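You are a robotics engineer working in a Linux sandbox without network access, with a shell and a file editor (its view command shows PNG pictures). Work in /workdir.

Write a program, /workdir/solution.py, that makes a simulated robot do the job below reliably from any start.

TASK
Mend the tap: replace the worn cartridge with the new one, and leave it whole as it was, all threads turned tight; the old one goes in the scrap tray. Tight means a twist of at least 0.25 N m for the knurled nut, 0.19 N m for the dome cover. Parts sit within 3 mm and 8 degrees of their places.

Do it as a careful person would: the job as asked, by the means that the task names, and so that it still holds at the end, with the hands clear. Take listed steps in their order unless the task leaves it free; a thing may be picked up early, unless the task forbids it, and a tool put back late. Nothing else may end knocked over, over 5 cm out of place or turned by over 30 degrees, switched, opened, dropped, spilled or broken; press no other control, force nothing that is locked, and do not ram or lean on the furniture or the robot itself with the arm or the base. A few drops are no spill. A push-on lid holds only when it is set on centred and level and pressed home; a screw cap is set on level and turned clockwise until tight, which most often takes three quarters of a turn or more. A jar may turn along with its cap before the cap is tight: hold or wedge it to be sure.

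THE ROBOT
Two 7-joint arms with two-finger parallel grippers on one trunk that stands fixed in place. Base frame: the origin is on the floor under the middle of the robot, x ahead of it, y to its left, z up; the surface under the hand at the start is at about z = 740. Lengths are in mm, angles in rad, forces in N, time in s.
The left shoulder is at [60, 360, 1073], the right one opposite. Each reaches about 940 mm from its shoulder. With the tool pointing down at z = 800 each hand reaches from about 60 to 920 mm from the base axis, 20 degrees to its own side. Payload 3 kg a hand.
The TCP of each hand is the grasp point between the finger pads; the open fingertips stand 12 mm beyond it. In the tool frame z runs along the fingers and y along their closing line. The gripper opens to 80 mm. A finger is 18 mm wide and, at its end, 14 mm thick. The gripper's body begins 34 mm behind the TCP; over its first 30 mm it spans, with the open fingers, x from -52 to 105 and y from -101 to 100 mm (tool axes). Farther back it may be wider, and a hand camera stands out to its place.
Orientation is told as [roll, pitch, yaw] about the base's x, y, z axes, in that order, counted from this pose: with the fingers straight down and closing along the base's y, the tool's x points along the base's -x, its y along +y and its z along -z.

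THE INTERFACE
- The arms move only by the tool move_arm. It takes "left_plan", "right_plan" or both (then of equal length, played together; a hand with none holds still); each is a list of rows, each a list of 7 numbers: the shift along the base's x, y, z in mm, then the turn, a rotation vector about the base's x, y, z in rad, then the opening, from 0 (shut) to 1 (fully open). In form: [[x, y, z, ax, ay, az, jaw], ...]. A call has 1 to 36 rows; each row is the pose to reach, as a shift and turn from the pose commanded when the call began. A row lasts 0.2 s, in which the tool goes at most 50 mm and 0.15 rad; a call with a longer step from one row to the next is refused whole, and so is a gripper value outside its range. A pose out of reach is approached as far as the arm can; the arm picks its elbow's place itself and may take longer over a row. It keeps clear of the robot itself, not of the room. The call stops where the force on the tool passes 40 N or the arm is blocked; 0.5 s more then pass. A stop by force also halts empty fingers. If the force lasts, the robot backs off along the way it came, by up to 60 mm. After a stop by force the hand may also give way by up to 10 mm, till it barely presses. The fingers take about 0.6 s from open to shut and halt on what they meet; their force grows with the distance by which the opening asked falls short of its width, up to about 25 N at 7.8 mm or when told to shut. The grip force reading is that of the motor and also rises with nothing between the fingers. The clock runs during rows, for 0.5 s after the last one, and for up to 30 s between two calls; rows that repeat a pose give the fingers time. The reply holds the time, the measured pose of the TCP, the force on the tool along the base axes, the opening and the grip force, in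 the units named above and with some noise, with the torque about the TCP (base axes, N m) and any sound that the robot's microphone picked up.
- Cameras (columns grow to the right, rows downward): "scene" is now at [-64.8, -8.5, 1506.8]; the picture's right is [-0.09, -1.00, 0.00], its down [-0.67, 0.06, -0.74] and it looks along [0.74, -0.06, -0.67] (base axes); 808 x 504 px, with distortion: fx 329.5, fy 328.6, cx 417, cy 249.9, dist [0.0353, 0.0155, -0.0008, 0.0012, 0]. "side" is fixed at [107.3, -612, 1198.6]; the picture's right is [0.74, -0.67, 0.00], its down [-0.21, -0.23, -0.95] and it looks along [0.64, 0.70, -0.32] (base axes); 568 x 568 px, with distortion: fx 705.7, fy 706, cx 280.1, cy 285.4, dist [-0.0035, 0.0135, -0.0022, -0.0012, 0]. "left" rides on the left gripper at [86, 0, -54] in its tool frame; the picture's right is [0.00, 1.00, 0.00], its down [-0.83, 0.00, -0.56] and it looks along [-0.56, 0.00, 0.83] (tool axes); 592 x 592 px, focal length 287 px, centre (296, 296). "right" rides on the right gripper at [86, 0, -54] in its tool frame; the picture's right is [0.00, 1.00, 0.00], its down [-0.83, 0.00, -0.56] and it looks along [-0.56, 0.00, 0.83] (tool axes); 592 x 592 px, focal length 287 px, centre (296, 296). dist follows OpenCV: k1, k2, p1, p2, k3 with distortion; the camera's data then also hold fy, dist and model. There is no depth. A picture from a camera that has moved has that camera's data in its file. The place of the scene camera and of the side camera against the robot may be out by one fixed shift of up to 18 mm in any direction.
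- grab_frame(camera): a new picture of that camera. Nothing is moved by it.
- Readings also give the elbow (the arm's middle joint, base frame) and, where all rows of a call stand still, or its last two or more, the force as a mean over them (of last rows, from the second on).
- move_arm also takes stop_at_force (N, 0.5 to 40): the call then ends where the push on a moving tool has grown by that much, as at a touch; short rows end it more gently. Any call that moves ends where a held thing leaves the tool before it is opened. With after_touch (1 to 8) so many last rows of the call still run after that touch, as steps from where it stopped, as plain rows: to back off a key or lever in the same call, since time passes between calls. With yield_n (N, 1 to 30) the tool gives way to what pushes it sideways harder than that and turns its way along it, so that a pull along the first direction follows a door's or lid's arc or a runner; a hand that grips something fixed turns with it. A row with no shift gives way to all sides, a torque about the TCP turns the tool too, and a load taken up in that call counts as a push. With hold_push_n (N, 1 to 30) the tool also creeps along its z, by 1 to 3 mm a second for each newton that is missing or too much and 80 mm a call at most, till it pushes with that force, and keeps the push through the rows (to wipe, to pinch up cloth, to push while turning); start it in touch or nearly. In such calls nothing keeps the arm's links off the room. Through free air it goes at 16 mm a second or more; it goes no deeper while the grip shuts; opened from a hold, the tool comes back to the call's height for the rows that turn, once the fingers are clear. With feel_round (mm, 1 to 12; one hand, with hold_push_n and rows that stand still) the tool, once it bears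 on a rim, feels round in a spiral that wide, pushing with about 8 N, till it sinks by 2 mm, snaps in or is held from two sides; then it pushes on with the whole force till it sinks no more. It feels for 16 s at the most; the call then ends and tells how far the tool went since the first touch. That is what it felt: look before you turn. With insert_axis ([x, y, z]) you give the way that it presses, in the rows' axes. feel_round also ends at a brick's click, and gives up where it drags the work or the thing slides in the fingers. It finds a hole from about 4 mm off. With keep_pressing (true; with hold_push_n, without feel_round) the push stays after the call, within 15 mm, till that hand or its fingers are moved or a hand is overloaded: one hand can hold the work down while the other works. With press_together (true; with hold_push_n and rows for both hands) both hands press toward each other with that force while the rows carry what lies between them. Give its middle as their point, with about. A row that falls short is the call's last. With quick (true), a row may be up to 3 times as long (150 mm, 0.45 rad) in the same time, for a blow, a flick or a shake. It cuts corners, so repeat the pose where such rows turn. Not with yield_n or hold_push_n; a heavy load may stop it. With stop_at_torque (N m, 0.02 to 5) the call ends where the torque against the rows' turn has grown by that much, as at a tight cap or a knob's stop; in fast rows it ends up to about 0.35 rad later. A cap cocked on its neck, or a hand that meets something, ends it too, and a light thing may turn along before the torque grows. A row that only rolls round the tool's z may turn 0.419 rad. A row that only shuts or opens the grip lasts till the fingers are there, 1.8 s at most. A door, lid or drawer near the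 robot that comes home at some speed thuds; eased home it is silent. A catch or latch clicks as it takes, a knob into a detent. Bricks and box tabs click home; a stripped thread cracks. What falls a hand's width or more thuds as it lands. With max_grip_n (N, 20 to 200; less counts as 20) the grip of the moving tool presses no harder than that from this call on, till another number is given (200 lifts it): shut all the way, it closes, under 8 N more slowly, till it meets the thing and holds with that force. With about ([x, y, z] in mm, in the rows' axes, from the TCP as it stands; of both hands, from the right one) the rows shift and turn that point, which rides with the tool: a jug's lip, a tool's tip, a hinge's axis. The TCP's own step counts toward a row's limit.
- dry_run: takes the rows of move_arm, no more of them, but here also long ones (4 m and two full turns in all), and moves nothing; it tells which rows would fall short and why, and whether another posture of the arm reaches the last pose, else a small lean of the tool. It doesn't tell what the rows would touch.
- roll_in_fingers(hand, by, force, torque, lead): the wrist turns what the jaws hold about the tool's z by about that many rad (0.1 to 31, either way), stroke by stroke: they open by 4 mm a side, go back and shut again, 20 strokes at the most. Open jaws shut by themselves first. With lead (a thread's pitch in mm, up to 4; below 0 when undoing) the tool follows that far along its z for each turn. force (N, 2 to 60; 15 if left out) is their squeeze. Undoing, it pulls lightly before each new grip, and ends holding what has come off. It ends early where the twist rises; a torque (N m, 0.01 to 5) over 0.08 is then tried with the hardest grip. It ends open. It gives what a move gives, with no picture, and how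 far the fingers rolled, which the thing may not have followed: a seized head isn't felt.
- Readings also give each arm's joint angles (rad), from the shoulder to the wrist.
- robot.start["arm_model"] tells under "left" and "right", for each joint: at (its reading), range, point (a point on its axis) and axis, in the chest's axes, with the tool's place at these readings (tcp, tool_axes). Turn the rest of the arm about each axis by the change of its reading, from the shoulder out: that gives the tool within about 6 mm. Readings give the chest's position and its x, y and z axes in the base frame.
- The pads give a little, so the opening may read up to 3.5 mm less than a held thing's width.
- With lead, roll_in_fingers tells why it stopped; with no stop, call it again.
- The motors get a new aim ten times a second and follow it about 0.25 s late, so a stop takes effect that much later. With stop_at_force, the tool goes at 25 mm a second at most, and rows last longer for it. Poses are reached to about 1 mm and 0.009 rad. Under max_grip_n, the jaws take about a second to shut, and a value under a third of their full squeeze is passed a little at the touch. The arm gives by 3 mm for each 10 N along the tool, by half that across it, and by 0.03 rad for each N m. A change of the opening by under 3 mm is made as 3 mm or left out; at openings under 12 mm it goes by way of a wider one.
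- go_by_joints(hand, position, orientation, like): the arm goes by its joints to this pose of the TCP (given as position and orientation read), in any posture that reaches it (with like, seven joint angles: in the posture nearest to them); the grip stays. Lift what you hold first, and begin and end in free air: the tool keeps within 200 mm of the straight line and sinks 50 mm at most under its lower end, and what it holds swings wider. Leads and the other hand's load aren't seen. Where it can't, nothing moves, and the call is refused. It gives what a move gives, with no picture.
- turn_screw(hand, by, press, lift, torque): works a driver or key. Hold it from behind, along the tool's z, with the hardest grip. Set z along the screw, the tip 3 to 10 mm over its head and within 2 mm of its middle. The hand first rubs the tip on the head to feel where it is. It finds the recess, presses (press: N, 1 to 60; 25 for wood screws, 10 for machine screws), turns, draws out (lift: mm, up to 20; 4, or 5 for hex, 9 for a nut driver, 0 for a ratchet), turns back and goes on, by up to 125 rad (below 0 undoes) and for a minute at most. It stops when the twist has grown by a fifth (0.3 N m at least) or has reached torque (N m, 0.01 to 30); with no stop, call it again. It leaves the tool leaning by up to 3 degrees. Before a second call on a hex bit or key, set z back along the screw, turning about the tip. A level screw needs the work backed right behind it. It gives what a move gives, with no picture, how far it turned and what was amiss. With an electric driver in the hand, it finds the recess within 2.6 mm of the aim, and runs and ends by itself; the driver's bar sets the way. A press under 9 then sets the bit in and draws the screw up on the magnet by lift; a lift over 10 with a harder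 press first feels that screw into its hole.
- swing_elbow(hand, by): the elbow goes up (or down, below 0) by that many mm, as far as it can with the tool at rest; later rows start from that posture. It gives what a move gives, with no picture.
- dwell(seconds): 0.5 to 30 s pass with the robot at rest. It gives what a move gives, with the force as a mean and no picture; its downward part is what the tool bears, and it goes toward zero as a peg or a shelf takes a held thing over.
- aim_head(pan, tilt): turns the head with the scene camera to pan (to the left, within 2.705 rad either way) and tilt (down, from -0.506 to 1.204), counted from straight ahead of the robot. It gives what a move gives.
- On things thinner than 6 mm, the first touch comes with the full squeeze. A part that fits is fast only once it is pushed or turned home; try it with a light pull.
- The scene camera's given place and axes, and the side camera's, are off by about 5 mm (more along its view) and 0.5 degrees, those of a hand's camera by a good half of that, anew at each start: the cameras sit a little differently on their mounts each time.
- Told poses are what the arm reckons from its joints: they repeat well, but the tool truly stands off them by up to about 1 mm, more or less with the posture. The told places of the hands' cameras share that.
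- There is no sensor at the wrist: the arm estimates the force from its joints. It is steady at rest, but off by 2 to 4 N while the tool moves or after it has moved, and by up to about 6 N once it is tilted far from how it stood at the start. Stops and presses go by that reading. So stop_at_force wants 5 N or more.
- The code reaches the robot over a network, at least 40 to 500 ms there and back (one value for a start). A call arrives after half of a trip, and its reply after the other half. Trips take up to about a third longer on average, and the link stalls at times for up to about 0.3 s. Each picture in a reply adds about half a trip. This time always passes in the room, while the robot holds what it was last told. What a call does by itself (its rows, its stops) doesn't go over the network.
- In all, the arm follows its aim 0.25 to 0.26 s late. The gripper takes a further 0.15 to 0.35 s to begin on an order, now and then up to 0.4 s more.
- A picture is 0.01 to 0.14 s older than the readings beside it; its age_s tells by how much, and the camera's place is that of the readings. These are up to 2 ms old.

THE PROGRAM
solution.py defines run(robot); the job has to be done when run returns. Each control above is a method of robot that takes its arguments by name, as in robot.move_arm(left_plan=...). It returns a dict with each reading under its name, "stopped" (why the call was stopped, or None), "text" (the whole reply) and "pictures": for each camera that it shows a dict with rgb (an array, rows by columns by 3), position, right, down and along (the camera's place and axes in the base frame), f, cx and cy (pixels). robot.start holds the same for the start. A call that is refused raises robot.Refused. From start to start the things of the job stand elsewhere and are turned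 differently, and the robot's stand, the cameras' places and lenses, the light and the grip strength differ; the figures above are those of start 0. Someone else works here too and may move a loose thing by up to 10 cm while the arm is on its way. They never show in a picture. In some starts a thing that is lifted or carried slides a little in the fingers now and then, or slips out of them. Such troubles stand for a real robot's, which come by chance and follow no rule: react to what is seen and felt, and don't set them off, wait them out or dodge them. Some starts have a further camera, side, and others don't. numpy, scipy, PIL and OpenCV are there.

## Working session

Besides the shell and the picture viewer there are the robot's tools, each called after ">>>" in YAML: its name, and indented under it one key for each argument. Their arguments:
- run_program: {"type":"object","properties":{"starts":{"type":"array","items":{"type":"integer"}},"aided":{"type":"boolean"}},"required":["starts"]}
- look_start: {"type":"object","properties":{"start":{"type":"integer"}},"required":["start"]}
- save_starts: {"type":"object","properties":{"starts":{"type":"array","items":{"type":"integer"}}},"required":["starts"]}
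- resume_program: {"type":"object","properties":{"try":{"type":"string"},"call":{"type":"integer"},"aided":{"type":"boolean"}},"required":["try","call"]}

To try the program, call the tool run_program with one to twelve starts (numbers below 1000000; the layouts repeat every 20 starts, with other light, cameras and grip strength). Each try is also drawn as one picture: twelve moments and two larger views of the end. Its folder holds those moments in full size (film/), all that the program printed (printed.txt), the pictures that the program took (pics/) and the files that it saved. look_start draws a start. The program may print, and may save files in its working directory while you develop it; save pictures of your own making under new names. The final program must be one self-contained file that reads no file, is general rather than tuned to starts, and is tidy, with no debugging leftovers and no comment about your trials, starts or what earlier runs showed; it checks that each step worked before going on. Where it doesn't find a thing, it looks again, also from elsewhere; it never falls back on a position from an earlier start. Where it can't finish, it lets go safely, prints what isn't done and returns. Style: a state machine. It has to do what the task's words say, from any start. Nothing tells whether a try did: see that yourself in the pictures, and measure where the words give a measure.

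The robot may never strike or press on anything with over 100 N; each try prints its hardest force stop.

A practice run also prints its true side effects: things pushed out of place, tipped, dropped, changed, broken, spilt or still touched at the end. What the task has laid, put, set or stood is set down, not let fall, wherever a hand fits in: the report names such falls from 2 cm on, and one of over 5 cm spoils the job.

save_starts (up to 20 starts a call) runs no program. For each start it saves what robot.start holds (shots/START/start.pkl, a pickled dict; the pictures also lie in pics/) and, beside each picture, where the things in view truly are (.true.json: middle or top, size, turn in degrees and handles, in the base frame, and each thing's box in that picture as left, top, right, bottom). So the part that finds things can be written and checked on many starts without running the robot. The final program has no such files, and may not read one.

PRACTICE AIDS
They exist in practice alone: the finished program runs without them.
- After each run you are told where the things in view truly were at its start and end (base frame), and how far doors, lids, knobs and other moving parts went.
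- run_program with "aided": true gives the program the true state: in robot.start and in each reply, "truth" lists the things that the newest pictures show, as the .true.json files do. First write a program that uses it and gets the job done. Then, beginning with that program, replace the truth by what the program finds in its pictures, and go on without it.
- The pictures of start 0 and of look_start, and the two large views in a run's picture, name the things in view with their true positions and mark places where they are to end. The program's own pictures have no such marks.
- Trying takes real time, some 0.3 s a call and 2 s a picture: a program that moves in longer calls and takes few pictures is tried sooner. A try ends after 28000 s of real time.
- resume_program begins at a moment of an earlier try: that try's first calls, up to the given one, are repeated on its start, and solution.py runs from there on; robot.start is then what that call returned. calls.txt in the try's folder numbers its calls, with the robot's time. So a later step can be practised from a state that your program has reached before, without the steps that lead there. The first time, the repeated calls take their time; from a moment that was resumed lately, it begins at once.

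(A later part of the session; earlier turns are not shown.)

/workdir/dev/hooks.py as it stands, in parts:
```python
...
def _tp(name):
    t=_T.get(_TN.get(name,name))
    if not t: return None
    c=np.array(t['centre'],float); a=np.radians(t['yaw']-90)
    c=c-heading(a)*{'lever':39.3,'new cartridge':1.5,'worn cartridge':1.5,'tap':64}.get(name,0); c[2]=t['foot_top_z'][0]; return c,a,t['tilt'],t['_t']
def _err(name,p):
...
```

>>> run_program:
  starts: [14,17,18,16,0,1,3,6,8,11,12,13]
  aided: true

```text
start 14: the program ran to its end; ended at 989 s after 376 calls; force stops 0; side effects: none; picture: runs/025_start14/film.png
truly, at the start (base frame, mm): new cartridge middle [549.0, 69.0, 788.0], turned -43.0 degrees; dome cover middle [690.0, 245.0, 869.0], turned -90.0 degrees; mixer lever middle [651.0, 245.0, 902.0], turned -90.0 degrees; worn cartridge middle [689.0, 245.0, 866.0], turned -90.0 degrees; scrap top [670.0, -85.0, 756.0], turned -90.0 degrees; scrap tray middle [670.0, -85.0, 766.0], turned -90.0 degrees; old mixer tap middle [626.0, 245.0, 810.0], turned -90.0 degrees; tap kit board middle [620.0, 245.0, 746.0], turned -90.0 degrees; folded work shorts middle [652.0, -386.0, 764.0], turned -89.0 degrees; folded work shorts middle [634.0, -400.0, 748.0], turned -91.0 degrees; grey work shorts middle [899.0, -29.0, 773.0], its own corners (two of the hem, then the upper outer ends) [[853.0, -19.0, 741.0], [862.0, -148.0, 741.0], [966.0, -147.0, 746.0], [992.0, 1.0, 742.0]], the middle of its top edge [919.0, -105.0, 741.0], 18% lying open
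truly, at the end (base frame, mm): new cartridge middle [549.0, 69.0, 788.0], turned -43.0 degrees; knurled nut middle [570.0, 505.0, 759.0], turned 68.0 degrees; dome cover middle [630.0, 424.0, 764.0], turned -63.0 degrees; mixer lever middle [491.0, 420.0, 769.0], turned -82.0 degrees; worn cartridge middle [689.0, 246.0, 866.0], turned -89.0 degrees; scrap top [670.0, -85.0, 756.0], turned -90.0 degrees; folded work shorts middle [652.0, -386.0, 764.0], turned -89.0 degrees; folded work shorts middle [634.0, -400.0, 748.0], turned -91.0 degrees
[73 111s] INJECT lever at [  0.   0. 192.] tilt [0.0, 0.0]
[73 111s] PUT_DOWN: injected
[222 331s] INJECT knurled nut at [  0.    0.  149.5] tilt [0.0, 0.0]
[222 331s] TAKE_OFF: injected
[270 425s] INJECT worn cartridge at [  0.    0.  147.3] tilt [0.0, 0.0]
[270 425s] TAKE_OFF: injected
solution.py:416: RuntimeWarning: Mean of empty slice.
  return ((view.sample(view.grain(blur), pixels) * direction).real * view.shows(pixels)).mean(1)
  ret = um.true_divide(
[292 522s] PICK_UP: there is no room for the hand at the worn cartridge
[301 575s] PICK_UP: there is no room for the hand at the worn cartridge
[310 626s] PICK_UP: there is no room for the hand at the worn cartridge
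[326 709s] PICK_UP: there is no room for the hand at the worn cartridge
[365 922s] PICK_UP: there is no room for the hand at the worn cartridge
[374 966s] PICK_UP: there is no room for the hand at the worn cartridge
[376 988s] Not done: the new cartridge is not fast in its place; the knurled nut is not fast in its place; the dome cover is not fast in its place; the lever is not fast in its place; the worn cartridge is not in the scrap tray.

start 17: the program ran to its end; ended at 1019 s after 348 calls; force stops 0; side effects: mt worn was dropped, not set down; picture: runs/025_start17/film.png
truly, at the start (base frame, mm): new cartridge middle [520.0, 21.0, 788.0], turned -136.0 degrees; dome cover middle [690.0, 245.0, 869.0], turned -90.0 degrees; mixer lever middle [651.0, 245.0, 902.0], turned -90.0 degrees; scrap top [658.0, 29.0, 756.0], turned 79.0 degrees; scrap tray middle [658.0, 29.0, 766.0], turned 79.0 degrees; old mixer tap middle [626.0, 245.0, 810.0], turned -90.0 degrees; tap kit board middle [620.0, 245.0, 746.0], turned -90.0 degrees; grey work shorts middle [899.0, -29.0, 773.0], its own corners (two of the hem, then the upper outer ends) [[853.0, -19.0, 741.0], [862.0, -148.0, 741.0], [966.0, -147.0, 746.0], [992.0, 1.0, 742.0]], the middle of its top edge [919.0, -105.0, 741.0], 18% lying open
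truly, at the end (base frame, mm): new cartridge middle [520.0, 17.0, 788.0], turned -139.0 degrees; knurled nut middle [572.0, 505.0, 759.0], turned -151.0 degrees; dome cover middle [632.0, 433.0, 764.0], turned -89.0 degrees; mixer lever middle [533.0, 388.0, 769.0], turned 4.0 degrees; worn cartridge middle [507.0, 56.0, 771.0], turned 90.0 degrees; scrap top [658.0, 28.0, 756.0], turned 79.0 degrees; folded work shorts middle [652.0, -386.0, 764.0], turned -89.0 degrees; folded work shorts middle [634.0, -400.0, 748.0], turned -91.0 degrees
[75 129s] INJECT lever at [ 158.3 -180.5  109.5] tilt [0.0, 0.0]
[75 129s] PUT_DOWN: injected
[140 246s] INJECT dome cover at [  59.5 -179.4   45.1] tilt [0.0, 0.0]
[140 246s] PUT_DOWN: injected
[238 430s] INJECT worn cartridge at [  0.    0.  215.7] tilt [-0.21, 0.06]
[238 430s] PUT_DOWN: injected
solution.py:416: RuntimeWarning: Mean of empty slice.
  return ((view.sample(view.grain(blur), pixels) * direction).real * view.shows(pixels)).mean(1)
  ret = um.true_divide(
[244 439s] PICK_UP: there is no room for the hand at the worn cartridge
[275 589s] PICK_UP: there is no room for the hand at the worn cartridge
[291 681s] PICK_UP: there is no room for the hand at the worn cartridge
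[300 736s] PICK_UP: there is no room for the hand at the worn cartridge
[337 944s] PICK_UP: there is no room for the hand at the worn cartridge
[347 993s] PICK_UP: there is no room for the hand at the worn cartridge
[348 1019s] Not done: the new cartridge is not fast in its place; the knurled nut is not fast in its place; the dome cover is not fast in its place; the lever is not fast in its place; the worn cartridge is not in the scrap tray.

start 18: the program ran to its end; ended at 1639 s after 613 calls; force stops 0; side effects: none; picture: runs/025_start18/film.png
truly, at the start (base frame, mm): new cartridge middle [688.0, -10.0, 788.0], turned 157.0 degrees; dome cover middle [690.0, 195.0, 869.0], turned -90.0 degrees; mixer lever middle [651.0, 195.0, 902.0], turned -90.0 degrees; worn cartridge middle [689.0, 195.0, 866.0], turned -90.0 degrees; scrap top [670.0, -135.0, 756.0], turned -90.0 degrees; old mixer tap middle [626.0, 195.0, 810.0], turned -90.0 degrees; tap kit board middle [620.0, 195.0, 746.0], turned -90.0 degrees; tap leaflet middle [897.0, 311.0, 873.0], turned -90.0 degrees; scrap tray middle [670.0, -135.0, 766.0], turned -90.0 degrees
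truly, at the end (base frame, mm): new cartridge middle [687.0, -10.0, 788.0], turned 157.0 degrees; knurled nut middle [567.0, 454.0, 759.0], turned 65.0 degrees; dome cover middle [628.0, 375.0, 764.0], turned 119.0 degrees; mixer lever middle [531.0, 336.0, 769.0], turned 4.0 degrees; worn cartridge middle [688.0, 196.0, 866.0], turned -96.0 degrees; scrap top [670.0, -135.0, 756.0], turned -90.0 degrees; folded work shorts middle [652.0, -436.0, 764.0], turned -89.0 degrees; folded work shorts middle [634.0, -451.0, 748.0], turned -91.0 degrees
[136 213s] INJECT dome cover at [  0.   0. 151.] tilt [0.0, 0.0]
[136 213s] TAKE_OFF: injected
[261 424s] INJECT worn cartridge at [  0.6   0.7 153.9] tilt [0.0, 0.0]
[261 424s] TAKE_OFF: injected
solution.py:416: RuntimeWarning: Mean of empty slice.
  return ((view.sample(view.grain(blur), pixels) * direction).real * view.shows(pixels)).mean(1)
  ret = um.true_divide(
[284 520s] PICK_UP: there is no room for the hand at the worn cartridge
[294 568s] PICK_UP: there is no room for the hand at the worn cartridge
[303 614s] PICK_UP: there is no room for the hand at the worn cartridge
[345 821s] CHECK_PLACE: no place to look from is in reach
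[473 1396s] PICK_UP: there is no room for the hand at the worn cartridge
[494 1479s] PICK_UP: there is no room for the hand at the worn cartridge
[544 1607s] CHECK_PLACE: no place to look from is in reach
[561 1607s] CHECK_PLACE: no place to look from is in reach
[578 1607s] CHECK_PLACE: no place to look from is in reach
[595 1607s] CHECK_PLACE: no place to look from is in reach
[612 1607s] CHECK_PLACE: no place to look from is in reach
[613 1638s] Not done: the new cartridge is not fast in its place; the knurled nut is not fast in its place; the dome cover is not fast in its place; the lever is not fast in its place; the worn cartridge is not in the scrap tray.

start 16: the program ran to its end; ended at 1047 s after 563 calls; force stops 0; side effects: none; picture: runs/025_start16/film.png
truly, at the start (base frame, mm): new cartridge middle [419.0, -59.0, 788.0], turned 125.0 degrees; dome cover middle [540.0, 95.0, 869.0], turned -90.0 degrees; mixer lever middle [501.0, 95.0, 902.0], turned -90.0 degrees; scrap top [440.0, -185.0, 756.0], turned -87.0 degrees; grey work shorts middle [749.0, -179.0, 773.0], its own corners (two of the hem, then the upper outer ends) [[703.0, -169.0, 741.0], [712.0, -298.0, 741.0], [816.0, -298.0, 746.0], [842.0, -149.0, 742.0]], the middle of its top edge [769.0, -255.0, 741.0], 18% lying open; scrap tray middle [440.0, -185.0, 766.0], turned -87.0 degrees; old mixer tap middle [476.0, 95.0, 810.0], turned -90.0 degrees; tap leaflet middle [799.0, 171.0, 873.0], turned -75.0 degrees
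truly, at the end (base frame, mm): new cartridge middle [541.0, 96.0, 866.0], turned -90.0 degrees; dome cover middle [542.0, 96.0, 869.0], turned -47.0 degrees; mixer lever middle [502.0, 96.0, 902.0], turned -90.0 degrees; worn cartridge middle [440.0, -184.0, 792.0], turned -122.0 degrees; scrap top [440.0, -185.0, 756.0], turned -87.0 degrees; folded work shorts middle [502.0, -536.0, 764.0], turned -89.0 degrees; folded work shorts middle [484.0, -551.0, 748.0], turned -91.0 degrees
[68 125s] PUT_DOWN: the left hand did not get where it should
[74 134s] INJECT lever at [ 153.1 -173.2  209.7] tilt [-0.41, -0.44]
[74 134s] RECOVER: injected
[271 492s] INJECT knurled nut at [   0.  -196.2  200. ] tilt [0.0, 0.0]
[271 492s] PUT_DOWN: injected
[301 587s] INJECT worn cartridge at [100.1 279.7 142.3] tilt [0.0, 0.0]
[301 587s] PUT_DOWN: injected
solution.py:416: RuntimeWarning: Mean of empty slice.
  return ((view.sample(view.grain(blur), pixels) * direction).real * view.shows(pixels)).mean(1)
  ret = um.true_divide(
[445 852s] The knurled nut is tight at 0.51 N m.
[456 866s] PICK_UP: the dome cover is no longer where it was
[520 976s] The dome cover is tight at 0.32 N m.
[563 1047s] The tap is mended.

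start 0: the program ran to its end; ended at 1180 s after 622 calls; force stops 0; side effects: none; picture: runs/025_start0/film.png
truly, at the start (base frame, mm): new cartridge middle [652.0, -59.0, 788.0], turned 171.0 degrees; dome cover middle [690.0, 95.0, 869.0], turned -90.0 degrees; mixer lever middle [651.0, 95.0, 902.0], turned -90.0 degrees; scrap top [670.0, -235.0, 756.0], turned -90.0 degrees; scrap tray middle [670.0, -235.0, 766.0], turned -90.0 degrees; grey work shorts middle [899.0, -179.0, 773.0], its own corners (two of the hem, then the upper outer ends) [[853.0, -169.0, 741.0], [862.0, -298.0, 741.0], [966.0, -298.0, 746.0], [992.0, -149.0, 742.0]], the middle of its top edge [919.0, -255.0, 741.0], 18% lying open; old mixer tap middle [626.0, 95.0, 810.0], turned -90.0 degrees; tap kit board middle [620.0, 95.0, 746.0], turned -90.0 degrees
truly, at the end (base frame, mm): new cartridge middle [690.0, 94.0, 866.0], turned -90.0 degrees; dome cover middle [691.0, 94.0, 869.0], turned 137.0 degrees; mixer lever middle [652.0, 93.0, 902.0], turned -89.0 degrees; worn cartridge middle [666.0, -236.0, 792.0], turned -125.0 degrees; scrap top [670.0, -236.0, 756.0], turned -90.0 degrees; folded work shorts middle [652.0, -536.0, 764.0], turned -89.0 degrees; folded work shorts middle [634.0, -551.0, 748.0], turned -91.0 degrees
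[140 260s] INJECT dome cover at [  0.    0.  188.4] tilt [0.0, 0.0]
[140 260s] PUT_DOWN: injected
[236 463s] INJECT knurled nut at [  0.    0.  180.3] tilt [0.0, 0.0]
[236 463s] PUT_DOWN: injected
[338 681s] INJECT new cartridge at [ -7.8  66.5 217.1] tilt [0.23, 0.0]
[338 681s] SEAT: injected
solution.py:416: RuntimeWarning: Mean of empty slice.
  return ((view.sample(view.grain(blur), pixels) * direction).real * view.shows(pixels)).mean(1)
  ret = um.true_divide(
[419 828s] PICK_UP: the knurled nut is no longer where it was
[507 984s] The knurled nut is tight at 0.49 N m.
[576 1104s] The dome cover is tight at 0.30 N m.
[622 1180s] The tap is mended.

start 1: the program ran to its end; ended at 929 s after 543 calls; force stops 0; side effects: none; picture: runs/025_start1/film.png
truly, at the start (base frame, mm): new cartridge middle [721.0, -97.0, 788.0], turned -50.0 degrees; dome cover middle [690.0, 45.0, 869.0], turned -90.0 degrees; mixer lever middle [651.0, 45.0, 902.0], turned -90.0 degrees; scrap top [670.0, -285.0, 756.0], turned -90.0 degrees; scrap tray middle [670.0, -285.0, 766.0], turned -90.0 degrees; old mixer tap middle [626.0, 45.0, 810.0], turned -90.0 degrees; grey work shorts middle [899.0, -229.0, 773.0], its own corners (two of the hem, then the upper outer ends) [[853.0, -219.0, 741.0], [862.0, -348.0, 741.0], [966.0, -348.0, 746.0], [992.0, -199.0, 742.0]], the middle of its top edge [919.0, -305.0, 741.0], 18% lying open
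truly, at the end (base frame, mm): new cartridge middle [692.0, 43.0, 866.0], turned -91.0 degrees; dome cover middle [693.0, 43.0, 869.0], turned 17.0 degrees; mixer lever middle [653.0, 44.0, 902.0], turned -91.0 degrees; worn cartridge middle [669.0, -282.0, 792.0], turned -123.0 degrees; scrap top [670.0, -285.0, 756.0], turned -90.0 degrees; folded work shorts middle [652.0, -586.0, 764.0], turned -89.0 degrees; folded work shorts middle [634.0, -601.0, 748.0], turned -91.0 degrees
[85 135s] INJECT lever at [ 164.8 -178.8   29.6] tilt [0.0, 0.0]
[85 135s] PUT_DOWN: injected
[218 356s] INJECT knurled nut at [ 120.2 -259.   137.8] tilt [0.0, 0.0]
[218 356s] PUT_DOWN: injected
[411 701s] The knurled nut is tight at 0.45 N m.
[430 724s] INJECT dome cover at [  60.7 -180.9  176.2] tilt [0.0, 0.0]
[430 724s] SEAT: injected
[499 870s] The dome cover is tight at 0.33 N m.
[543 929s] The tap is mended.

start 3: the program ran to its end; ended at 1092 s after 613 calls; force stops 0; side effects: mt worn was dropped, not set down; picture: runs/025_start3/film.png
truly, at the start (base frame, mm): new cartridge middle [652.0, -70.0, 788.0], turned 70.0 degrees; dome cover middle [640.0, 95.0, 869.0], turned -90.0 degrees; mixer lever middle [601.0, 95.0, 902.0], turned -90.0 degrees; scrap top [523.0, -198.0, 756.0], turned 173.0 degrees; scrap tray middle [523.0, -198.0, 766.0], turned 173.0 degrees; old mixer tap middle [576.0, 95.0, 810.0], turned -90.0 degrees; tap kit board middle [570.0, 95.0, 746.0], turned -90.0 degrees; tap leaflet middle [848.0, 248.0, 873.0], turned -89.0 degrees; grey work shorts middle [849.0, -179.0, 773.0], its own corners (two of the hem, then the upper outer ends) [[803.0, -169.0, 741.0], [812.0, -298.0, 741.0], [916.0, -298.0, 746.0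], [942.0, -149.0, 742.0]], the middle of its top edge [869.0, -255.0, 741.0], 18% lying open; folded work shorts middle [602.0, -536.0, 764.0], turned -89.0 degrees
truly, at the end (base frame, mm): new cartridge middle [641.0, 93.0, 866.0], turned -92.0 degrees; dome cover middle [642.0, 93.0, 869.0], turned -51.0 degrees; mixer lever middle [603.0, 95.0, 902.0], turned -93.0 degrees; worn cartridge middle [526.0, -199.0, 792.0], turned -87.0 degrees; scrap top [523.0, -199.0, 756.0], turned 173.0 degrees; folded work shorts middle [602.0, -536.0, 764.0], turned -89.0 degrees; folded work shorts middle [584.0, -551.0, 748.0], turned -91.0 degrees
[139 214s] INJECT dome cover at [  61.5 -179.1   24.6] tilt [0.0, 0.0]
[139 214s] PUT_DOWN: injected
[213 356s] INJECT knurled nut at [ 121.8 -259.9   91.5] tilt [0.0, 0.0]
[213 356s] PUT_DOWN: injected
[242 433s] INJECT worn cartridge at [111.4 294.  228.6] tilt [0.0, 0.0]
[242 433s] PUT_DOWN: injected
solution.py:416: RuntimeWarning: Mean of empty slice.
  return ((view.sample(view.grain(blur), pixels) * direction).real * view.shows(pixels)).mean(1)
  ret = um.true_divide(
[274 496s] INJECT new cartridge at [ 62.5  25.3 217. ] tilt [0.0, 0.0]
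[274 496s] SEAT: injected
[283 538s] PICK_UP: there is no room for the hand at the new cartridge
[468 881s] The knurled nut is tight at 0.47 N m.
[530 974s] The dome cover is tight at 0.32 N m.
[541 983s] PICK_UP: the lever is no longer where it was
[560 1003s] INJECT lever at [ 184.1 -104.7  154.6] tilt [0.0, 0.0]
[560 1003s] SEAT: injected
[613 1092s] The tap is mended.

start 6: the program ran to its end; ended at 640 s after 430 calls; force stops 0; side effects: none; picture: runs/025_start6/film.png
truly, at the start (base frame, mm): new cartridge middle [434.0, 36.0, 788.0], turned -102.0 degrees; dome cover middle [590.0, 245.0, 869.0], turned -90.0 degrees; mixer lever middle [551.0, 245.0, 902.0], turned -90.0 degrees; scrap top [570.0, 43.0, 756.0], turned -46.0 degrees; old mixer tap middle [526.0, 245.0, 810.0], turned -90.0 degrees; scrap tray middle [570.0, 43.0, 766.0], turned -46.0 degrees; tap kit board middle [520.0, 245.0, 746.0], turned -90.0 degrees
truly, at the end (base frame, mm): new cartridge middle [590.0, 246.0, 866.0], turned -89.0 degrees; knurled nut middle [592.0, 246.0, 865.0], turned -44.0 degrees; dome cover middle [689.0, 263.0, 761.0], turned -52.0 degrees; mixer lever middle [434.0, 387.0, 769.0], turned 5.0 degrees; worn cartridge middle [570.0, 44.0, 792.0], turned -124.0 degrees; scrap top [571.0, 43.0, 756.0], turned -46.0 degrees; folded work shorts middle [552.0, -386.0, 764.0], turned -89.0 degrees; folded work shorts middle [534.0, -400.0, 748.0], turned -91.0 degrees; old mixer tap middle [528.0, 246.0, 810.0], turned -90.0 degrees; tap kit board middle [520.0, 245.0, 746.0], turned -90.0 degrees
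[334 482s] The knurled nut is tight at 0.74 N m.
[356 509s] INJECT dome cover at [-42.3  -8.6 200. ] tilt [0.0, 0.0]
[356 509s] SEAT: injected
[373 564s] TAKE_OFF: the fingers did not close on the dome cover
[383 580s] FASTEN: the fingers did not close on the dome cover
[392 591s] FASTEN: the fingers did not close on the dome cover
[401 603s] FASTEN: the fingers did not close on the dome cover
[410 614s] FASTEN: the fingers did not close on the dome cover
[419 625s] FASTEN: the fingers did not close on the dome cover
[428 636s] FASTEN: the fingers did not close on the dome cover
[430 640s] Not done: the dome cover is not fast in its place; the lever is not fast in its place.

start 8: the program ran to its end; ended at 1448 s after 512 calls; force stops 0; side effects: mt worn was dropped, not set down; picture: runs/025_start8/film.png
truly, at the start (base frame, mm): new cartridge middle [572.0, -47.0, 788.0], turned 48.0 degrees; dome cover middle [590.0, 145.0, 869.0], turned -90.0 degrees; mixer lever middle [551.0, 145.0, 902.0], turned -90.0 degrees; scrap top [570.0, -185.0, 756.0], turned -90.0 degrees; scrap tray middle [570.0, -185.0, 766.0], turned -90.0 degrees; grey work shorts middle [799.0, -129.0, 773.0], its own corners (two of the hem, then the upper outer ends) [[753.0, -119.0, 741.0], [762.0, -248.0, 741.0], [866.0, -247.0, 746.0], [892.0, -99.0, 742.0]], the middle of its top edge [819.0, -205.0, 741.0], 18% lying open; tap leaflet middle [844.0, 243.0, 873.0], turned -90.0 degrees; old mixer tap middle [526.0, 145.0, 810.0], turned -90.0 degrees
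truly, at the end (base frame, mm): new cartridge middle [572.0, -47.0, 788.0], turned 48.0 degrees; knurled nut middle [431.0, 424.0, 759.0], turned 20.0 degrees; dome cover middle [523.0, 348.0, 764.0], turned -140.0 degrees; mixer lever middle [433.0, 286.0, 769.0], turned 4.0 degrees; worn cartridge middle [681.0, -112.0, 770.0], turned -85.0 degrees; scrap top [570.0, -185.0, 756.0], turned -90.0 degrees; folded work shorts middle [552.0, -486.0, 764.0], turned -89.0 degrees; folded work shorts middle [534.0, -500.0, 748.0], turned -91.0 degrees
[137 210s] INJECT dome cover at [  38.9 -116.1  200. ] tilt [0.13, -0.42]
[137 210s] PUT_DOWN: injected
[193 500s] PICK_UP: there is no room for the hand at the dome cover
[303 772s] INJECT knurled nut at [  0.    0.  151.6] tilt [0.0, 0.0]
[303 772s] TAKE_OFF: injected
[353 870s] INJECT worn cartridge at [  0.6 204.8 237.3] tilt [0.0, 0.0]
[353 870s] PUT_DOWN: injected
solution.py:416: RuntimeWarning: Mean of empty slice.
  return ((view.sample(view.grain(blur), pixels) * direction).real * view.shows(pixels)).mean(1)
  ret = um.true_divide(
[409 1124s] CHECK_PLACE: no place to look from is in reach
[446 1216s] PICK_UP: there is no room for the hand at the worn cartridge
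[459 1257s] PICK_UP: there is no room for the hand at the worn cartridge
[471 1300s] PICK_UP: there is no room for the hand at the worn cartridge
[485 1345s] PICK_UP: there is no room for the hand at the worn cartridge
[498 1389s] PICK_UP: there is no room for the hand at the worn cartridge
[511 1430s] PICK_UP: there is no room for the hand at the worn cartridge
[512 1448s] Not done: the new cartridge is not fast in its place; the knurled nut is not fast in its place; the dome cover is not fast in its place; the lever is not fast in its place; the worn cartridge is not in the scrap tray.

start 11: the program ran to its end; ended at 419 s after 158 calls; force stops 0; side effects: none; picture: runs/025_start11/film.png
truly, at the start (base frame, mm): new cartridge middle [610.0, 30.0, 788.0], turned -74.0 degrees; dome cover middle [590.0, 195.0, 869.0], turned -90.0 degrees; mixer lever middle [551.0, 195.0, 902.0], turned -90.0 degrees; scrap top [495.0, -70.0, 756.0], turned 76.0 degrees; scrap tray middle [495.0, -70.0, 766.0], turned 76.0 degrees; old mixer tap middle [526.0, 195.0, 810.0], turned -90.0 degrees; tap leaflet middle [852.0, 273.0, 873.0], turned -88.0 degrees; tap kit board middle [520.0, 195.0, 746.0], turned -90.0 degrees
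truly, at the end (base frame, mm): new cartridge middle [610.0, 30.0, 788.0], turned -74.0 degrees; dome cover middle [590.0, 195.0, 869.0], turned -90.0 degrees; mixer lever middle [499.0, 256.0, 803.0], turned -91.0 degrees; worn cartridge middle [589.0, 195.0, 866.0], turned -90.0 degrees; scrap top [495.0, -70.0, 756.0], turned 76.0 degrees; folded work shorts middle [552.0, -436.0, 764.0], turned -89.0 degrees; folded work shorts middle [534.0, -450.0, 748.0], turned -91.0 degrees
[75 138s] INJECT lever at [ 53.7 -58.5 200. ] tilt [0.0, 0.0]
[75 138s] PUT_DOWN: injected
[97 214s] PICK_UP: there is no room for the hand at the lever
[109 251s] PICK_UP: there is no room for the hand at the lever
[121 290s] PICK_UP: there is no room for the hand at the lever
[133 333s] PICK_UP: there is no room for the hand at the lever
[145 374s] PICK_UP: there is no room for the hand at the lever
[157 416s] PICK_UP: there is no room for the hand at the lever
[158 419s] Not done: the new cartridge is not fast in its place; the knurled nut is not fast in its place; the dome cover is not fast in its place; the lever is not fast in its place; the worn cartridge is not in the scrap tray.

start 12: the program ran to its end; ended at 1079 s after 601 calls; force stops 0; side effects: mt worn was dropped, not set down; picture: runs/025_start12/film.png
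truly, at the start (base frame, mm): new cartridge middle [483.0, 34.0, 788.0], turned 92.0 degrees; dome cover middle [640.0, 195.0, 869.0], turned -90.0 degrees; mixer lever middle [601.0, 195.0, 902.0], turned -90.0 degrees; scrap top [582.0, 0.0, 756.0], turned 90.0 degrees; scrap tray middle [582.0, 0.0, 766.0], turned 90.0 degrees; old mixer tap middle [576.0, 195.0, 810.0], turned -90.0 degrees; tap kit board middle [570.0, 195.0, 746.0], turned -90.0 degrees; grey work shorts middle [849.0, -79.0, 773.0], its own corners (two of the hem, then the upper outer ends) [[803.0, -69.0, 741.0], [812.0, -198.0, 741.0], [916.0, -198.0, 746.0], [942.0, -49.0, 742.0]], the middle of its top edge [869.0, -155.0, 741.0], 18% lying open; folded work shorts middle [602.0, -436.0, 764.0], turned -89.0 degrees
truly, at the end (base frame, mm): new cartridge middle [640.0, 196.0, 866.0], turned -90.0 degrees; dome cover middle [641.0, 196.0, 869.0], turned 22.0 degrees; mixer lever middle [602.0, 196.0, 902.0], turned -91.0 degrees; worn cartridge middle [615.0, -41.0, 782.0], turned -151.0 degrees; scrap top [583.0, 0.0, 756.0], turned 90.0 degrees; folded work shorts middle [602.0, -436.0, 764.0], turned -89.0 degrees; folded work shorts middle [584.0, -451.0, 748.0], turned -91.0 degrees
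[79 125s] INJECT lever at [ 161.8 -180.    37.6] tilt [0.0, 0.0]
[79 125s] PUT_DOWN: injected
[212 337s] INJECT knurled nut at [ 121.  -260.9   97.9] tilt [0.0, 0.0]
[212 337s] PUT_DOWN: injected
[246 418s] INJECT worn cartridge at [ 65.1 189.2 184.4] tilt [0.0, 0.0]
[246 418s] PUT_DOWN: injected
solution.py:416: RuntimeWarning: Mean of empty slice.
  return ((view.sample(view.grain(blur), pixels) * direction).real * view.shows(pixels)).mean(1)
  ret = um.true_divide(
[262 456s] PICK_UP: there is no room for the hand at the worn cartridge
[284 538s] PICK_UP: there is no room for the hand at the worn cartridge
[296 577s] PICK_UP: there is no room for the hand at the worn cartridge
[309 622s] PICK_UP: there is no room for the hand at the worn cartridge
[361 726s] PICK_UP: a part has slipped out of the left hand
[394 803s] SEAT: the knurled nut has slid in the fingers
[419 831s] PICK_UP: the knurled nut is no longer where it was
[490 931s] The knurled nut is tight at 0.54 N m.
[554 1022s] The dome cover is tight at 0.27 N m.
[601 1079s] The tap is mended.

start 13: the program ran to its end; ended at 823 s after 523 calls; force stops 0; side effects: none; picture: runs/025_start13/film.png
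truly, at the start (base frame, mm): new cartridge middle [465.0, -184.0, 788.0], turned -12.0 degrees; dome cover middle [640.0, 45.0, 869.0], turned -90.0 degrees; mixer lever middle [601.0, 45.0, 902.0], turned -90.0 degrees; scrap top [579.0, -144.0, 756.0], turned 83.0 degrees; scrap tray middle [579.0, -144.0, 766.0], turned 83.0 degrees; old mixer tap middle [576.0, 45.0, 810.0], turned -90.0 degrees; grey work shorts middle [849.0, -229.0, 773.0], its own corners (two of the hem, then the upper outer ends) [[803.0, -219.0, 741.0], [812.0, -348.0, 741.0], [916.0, -348.0, 746.0], [942.0, -199.0, 742.0]], the middle of its top edge [869.0, -305.0, 741.0], 18% lying open; tap leaflet middle [885.0, 154.0, 873.0], turned -88.0 degrees; tap kit board middle [570.0, 45.0, 746.0], turned -90.0 degrees
truly, at the end (base frame, mm): new cartridge middle [642.0, 46.0, 866.0], turned -89.0 degrees; dome cover middle [643.0, 45.0, 869.0], turned 157.0 degrees; mixer lever middle [603.0, 44.0, 902.0], turned -89.0 degrees; worn cartridge middle [579.0, -142.0, 792.0], turned -129.0 degrees; scrap top [580.0, -144.0, 756.0], turned 83.0 degrees; folded work shorts middle [602.0, -586.0, 764.0], turned -89.0 degrees; folded work shorts middle [584.0, -601.0, 748.0], turned -91.0 degrees
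[71 116s] INJECT lever at [  0.    0.  194.3] tilt [0.0, 0.0]
[71 116s] PUT_DOWN: injected
[152 241s] INJECT dome cover at [  0.    0.  194.2] tilt [0.0, 0.0]
[152 241s] PUT_DOWN: injected
[333 514s] SEAT: a part has slipped out of the left hand
[415 677s] The knurled nut is tight at 0.53 N m.
[476 765s] The dome cover is tight at 0.36 N m.
[523 823s] The tap is mended.
```

```bash
cd /workdir; for s in 14 18 17 8 12 3 16 0; do echo "=== $s"; awk '/INJECT (worn|new)/{f=1} f' runs/025_start$s/log.txt | grep -E "INJECT|ASKEW|LOCATE (worn|new)|STANCE None" | head -7 | sed "s/'centre'/c/; s/'foot_top_z'/z/; s/ cartridge//" | cut -c1-190; done
```

```text
=== 14
 270  424.8 PRINT INJECT worn at [  0.    0.  147.3] tilt [0.0, 0.0]
 277  434.4 ASKEW 0.49 worn [698.1 241.7 829.2] axis [-0.15, 0.1, 0.98] tilt 10 mid [692.7 245.3 864.6] | truth {c: [689.0, 246.0, 866.0], 'tilt': 0, z: [830.0, 902.0]}
 292  522.5 ASKEW 0.57 worn [629.3 423.2 792.5] axis [0.08, -0.26, -0.96] tilt 164 mid [632.2 414.  757.8] | truth {c: [689.0, 246.0, 866.0], 'tilt': 0, z: [830.0, 902.0]}
 292  522.5 LOCATE worn [629.3 423.2 792.5] yaw 97.2 tilt 164.4 ERR [-61.2 177.2 -37.5] -83.8 truetilt 0
 292  522.5 STANCE None
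 301  574.7 ASKEW 0.55 worn [625.5 425.5 773. ] axis [0.27, -0.39, -0.88] tilt 152 mid [635.3 411.5 741.3] | truth {c: [689.0, 246.0, 866.0], 'tilt': 0, z: [830.0, 902.0]}
 301  574.7 LOCATE worn [625.5 425.5 773. ] yaw -178.7 tilt 151.6 ERR [-65.  179.5 -57. ] 0.3 truetilt 0
=== 18
 261  423.6 PRINT INJECT worn at [  0.6   0.7 153.9] tilt [0.0, 0.0]
 269  434.5 ASKEW 0.48 worn [686.7 191.7 831.1] axis [0.06, 0.12, 0.99] tilt 8 mid [688.9 195.9 866.7] | truth {c: [688.0, 196.0, 866.0], 'tilt': 0, z: [830.0, 902.0]}
 284  520.0 ASKEW 0.56 worn [627.6 381.1 780.2] axis [0.28, -0.08, -0.96] tilt 163 mid [637.8 378.4 745.7] | truth {c: [688.0, 196.0, 866.0], 'tilt': 0, z: [830.0, 902.0]}
 284  520.0 LOCATE worn [627.6 381.1 780.2] yaw 162.5 tilt 163.0 ERR [-61.9 185.3 -49.8] -11.5 truetilt 0
 284  520.0 STANCE None
 294  568.5 ASKEW 0.50 worn [526.1 377.4 783.5] axis [0.13, 0.06, -0.99] tilt 172 mid [531.  379.4 747.8] | truth {c: [688.0, 196.0, 866.0], 'tilt': 0, z: [830.0, 902.0]}
 294  568.5 LOCATE worn [526.1 377.4 783.5] yaw 176.4 tilt 171.6 ERR [-163.4  181.6  -46.5] 2.4 truetilt 0
=== 17
 238  429.9 PRINT INJECT worn at [  0.    0.  215.7] tilt [-0.21, 0.06]
 244  438.8 ASKEW 0.51 worn [674.4 244.  892.3] axis [0.51, -0.01, -0.86] tilt 149 mid [692.9 243.8 861.3] | truth {c: [507.0, 56.0, 771.0], 'tilt': 90, z: [745.0, 796.0]}
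 244  438.8 LOCATE worn [674.4 244.  892.3] yaw -105.8 tilt 149.2 ERR [168.9 188.  147.3] -105.8 truetilt 90 stale
 244  438.8 STANCE None
 250  475.6 ASKEW 0.45 worn [696.3 253.9 881.2] axis [-0.11, -0.5, -0.86] tilt 149 mid [692.2 236.  850.2] | truth {c: [507.0, 56.0, 771.0], 'tilt': 90, z: [745.0, 796.0]}
 262  541.6 ASKEW 0.40 worn [648.5 111.5 792.5] axis [-0.45, 0.3, -0.84] tilt 147 mid [632.2 122.4 762.3] | truth {c: [507.0, 56.0, 771.0], 'tilt': 90, z: [745.0, 796.0]}
 275  589.2 ASKEW 0.50 worn [631.4 431.7 791.2] axis [0.25, -0.18, -0.95] tilt 162 mid [640.4 425.1 756.9] | truth {c: [507.0, 56.0, 771.0], 'tilt': 90, z: [745.0, 796.0]}
=== 8
 353  870.5 PRINT INJECT worn at [  0.6 204.8 237.3] tilt [0.0, 0.0]
 373  921.4 ASKEW 0.42 worn [557.2  19.9 779.4] axis [0.09, -0.43, -0.9] tilt 154 mid [560.4   4.5 747. ] | truth {c: [681.0, -112.0, 770.0], 'tilt': 68, z: [733.0, 806.0]}
 382  962.4 ASKEW 0.43 worn [573.3 -42.1 776.3] axis [0.14, 0.57, -0.81] tilt 144 mid [578.4 -21.7 747.1] | truth {c: [681.0, -112.0, 770.0], 'tilt': 68, z: [733.0, 806.0]}
 391 1010.1 ASKEW 0.26 worn [486.6 147.4 775.4] axis [0.07, 0.99, 0.08] tilt 86 mid [489.2 183.1 778.2] | truth {c: [681.0, -112.0, 770.0], 'tilt': 68, z: [733.0, 806.0]}
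 400 1061.4 ASKEW 0.39 worn [425.9 321.2 784.6] axis [0.25, 0.49, -0.84] tilt 147 mid [434.9 338.8 754.6] | truth {c: [681.0, -112.0, 770.0], 'tilt': 68, z: [733.0, 806.0]}
 406 1096.4 ASKEW 0.50 worn [522.  347.2 798.5] axis [0.17, -0.29, -0.94] tilt 160 mid [528.3 336.8 764.6] | truth {c: [681.0, -112.0, 770.0], 'tilt': 68, z: [733.0, 806.0]}
 424 1162.3 ASKEW 0.75 worn [571.8 -46.2 790.6] axis [0.15, 0.25, -0.96] tilt 163 mid [577.4 -37.3 756.1] | truth {c: [681.0, -112.0, 770.0], 'tilt': 68, z: [733.0, 806.0]}
=== 12
 246  418.4 PRINT INJECT worn at [ 65.1 189.2 184.4] tilt [0.0, 0.0]
 262  456.0 ASKEW 0.55 worn [482.9  34.1 784.7] axis [0.04, 0.12, -0.99] tilt 173 mid [484.2  38.3 749. ] | truth {c: [616.0, -41.0, 782.0], 'tilt': 77, z: [749.0, 815.0]}
 262  456.0 LOCATE worn [482.9  34.1 784.7] yaw -7.5 tilt 172.9 ERR [-133.8   76.5   35.7] -121.5 truetilt 77
 262  456.0 STANCE None
 274  499.9 ASKEW 0.37 worn [535.4 215.  777.7] axis [0.11, -0.65, -0.75] tilt 139 mid [539.5 191.5 750.7] | truth {c: [616.0, -41.0, 782.0], 'tilt': 77, z: [749.0, 815.0]}
 284  538.0 ASKEW 0.67 worn [482.4  34.4 788.8] axis [0.07, -0.23, -0.97] tilt 166 mid [484.8  26.2 753.8] | truth {c: [616.0, -41.0, 782.0], 'tilt': 77, z: [749.0, 815.0]}
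 284  538.0 LOCATE worn [482.4  34.4 788.8] yaw -140.6 tilt 166.3 ERR [-134.2   76.7   39.8] 105.4 truetilt 77
=== 3
 242  432.9 PRINT INJECT worn at [111.4 294.  228.6] tilt [0.0, 0.0]
 255  460.4 ASKEW 0.67 worn [ 528.  -199.9  755.5] axis [0.0, 0.0, 1.0] tilt 0 mid [ 528.1 -199.8  791.5] | truth {c: [526.0, -199.0, 792.0], 'tilt': 0, z: [756.0, 828.0]}
 258  474.4 LOCATE worn [ 528.  -199.9  756.5] yaw -177.2 tilt 0.0 ERR [ 0.5 -0.9  0.5] -0.2 truetilt 0
 261  476.9 LOCATE new [651.6 -69.8 752.2] yaw -20.3 tilt 0.0 ERR [ 0.1 -0.3  0.2] -0.3 truetilt 0
 274  496.2 PRINT INJECT new at [ 62.5  25.3 217. ] tilt [0.0, 0.0]
 280  505.5 ASKEW 0.57 new [632.5  92.6 882. ] axis [0.33, 0.02, -0.94] tilt 161 mid [644.5  93.3 848.1] | truth {c: [666.0, -139.0, 768.0], 'tilt': 90, z: [743.0, 794.0]}
 280  505.5 LOCATE new [632.5  92.6 882. ] yaw -162.8 tilt 160.5 ERR [-34.9 231.3 139. ] 4.2 truetilt 90
=== 16
 301  586.7 PRINT INJECT worn at [100.1 279.7 142.3] tilt [0.0, 0.0]
 314  616.7 ASKEW 0.64 worn [ 440.8 -185.9  755.7] axis [-0.0, -0.0, 1.0] tilt 0 mid [ 440.7 -186.   791.7] | truth {c: [439.0, -184.0, 792.0], 'tilt': 0, z: [756.0, 828.0]}
 317  630.0 LOCATE worn [ 440.7 -186.   756.1] yaw 148.4 tilt 0.0 ERR [ 0.4 -1.2  0.1] 0.4 truetilt 0
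 320  633.3 LOCATE new [418.5 -61.7 752.2] yaw 34.9 tilt 0.0 ERR [ 0.8 -1.9  0.2] -0.1 truetilt 0
 324  643.6 LOCATE new [418.3 -60.3 752.4] yaw 34.6 tilt 0.0 ERR [ 0.6 -0.4  0.4] -0.4 truetilt 0
=== 0
 338  680.9 PRINT INJECT new at [ -7.8  66.5 217.1] tilt [0.23, 0.0]
 344  690.3 ASKEW 0.24 new [690.1 106.6 931.6] axis [0.52, -0.02, -0.85] tilt 149 mid [708.9 105.7 900.9] | truth {c: [691.0, 43.0, 822.0], 'tilt': 0, z: [786.0, 858.0]}
 354  706.4 ASKEW 0.76 new [690.3  41.4 785.9] axis [0.0, -0.01, 1.0] tilt 0 mid [690.4  41.1 821.9] | truth {c: [691.0, 43.0, 822.0], 'tilt': 0, z: [786.0, 858.0]}
 358  720.1 LOCATE new [690.   41.2 784.5] yaw 73.6 tilt 0.0 ERR [-0.5 -0.4 -1.5] 0.6 truetilt 0
 386  770.9 LOCATE new [689.2 353.7 752.2] yaw 122.9 tilt 0.0 ERR [-0.6 -0.1  0.2] -0.1 truetilt 0
 389  773.6 LOCATE new [689.2 353.8 752.1] yaw 122.5 tilt 0.0 ERR [-0.6  0.1  0.1] -0.5 truetilt 0
```

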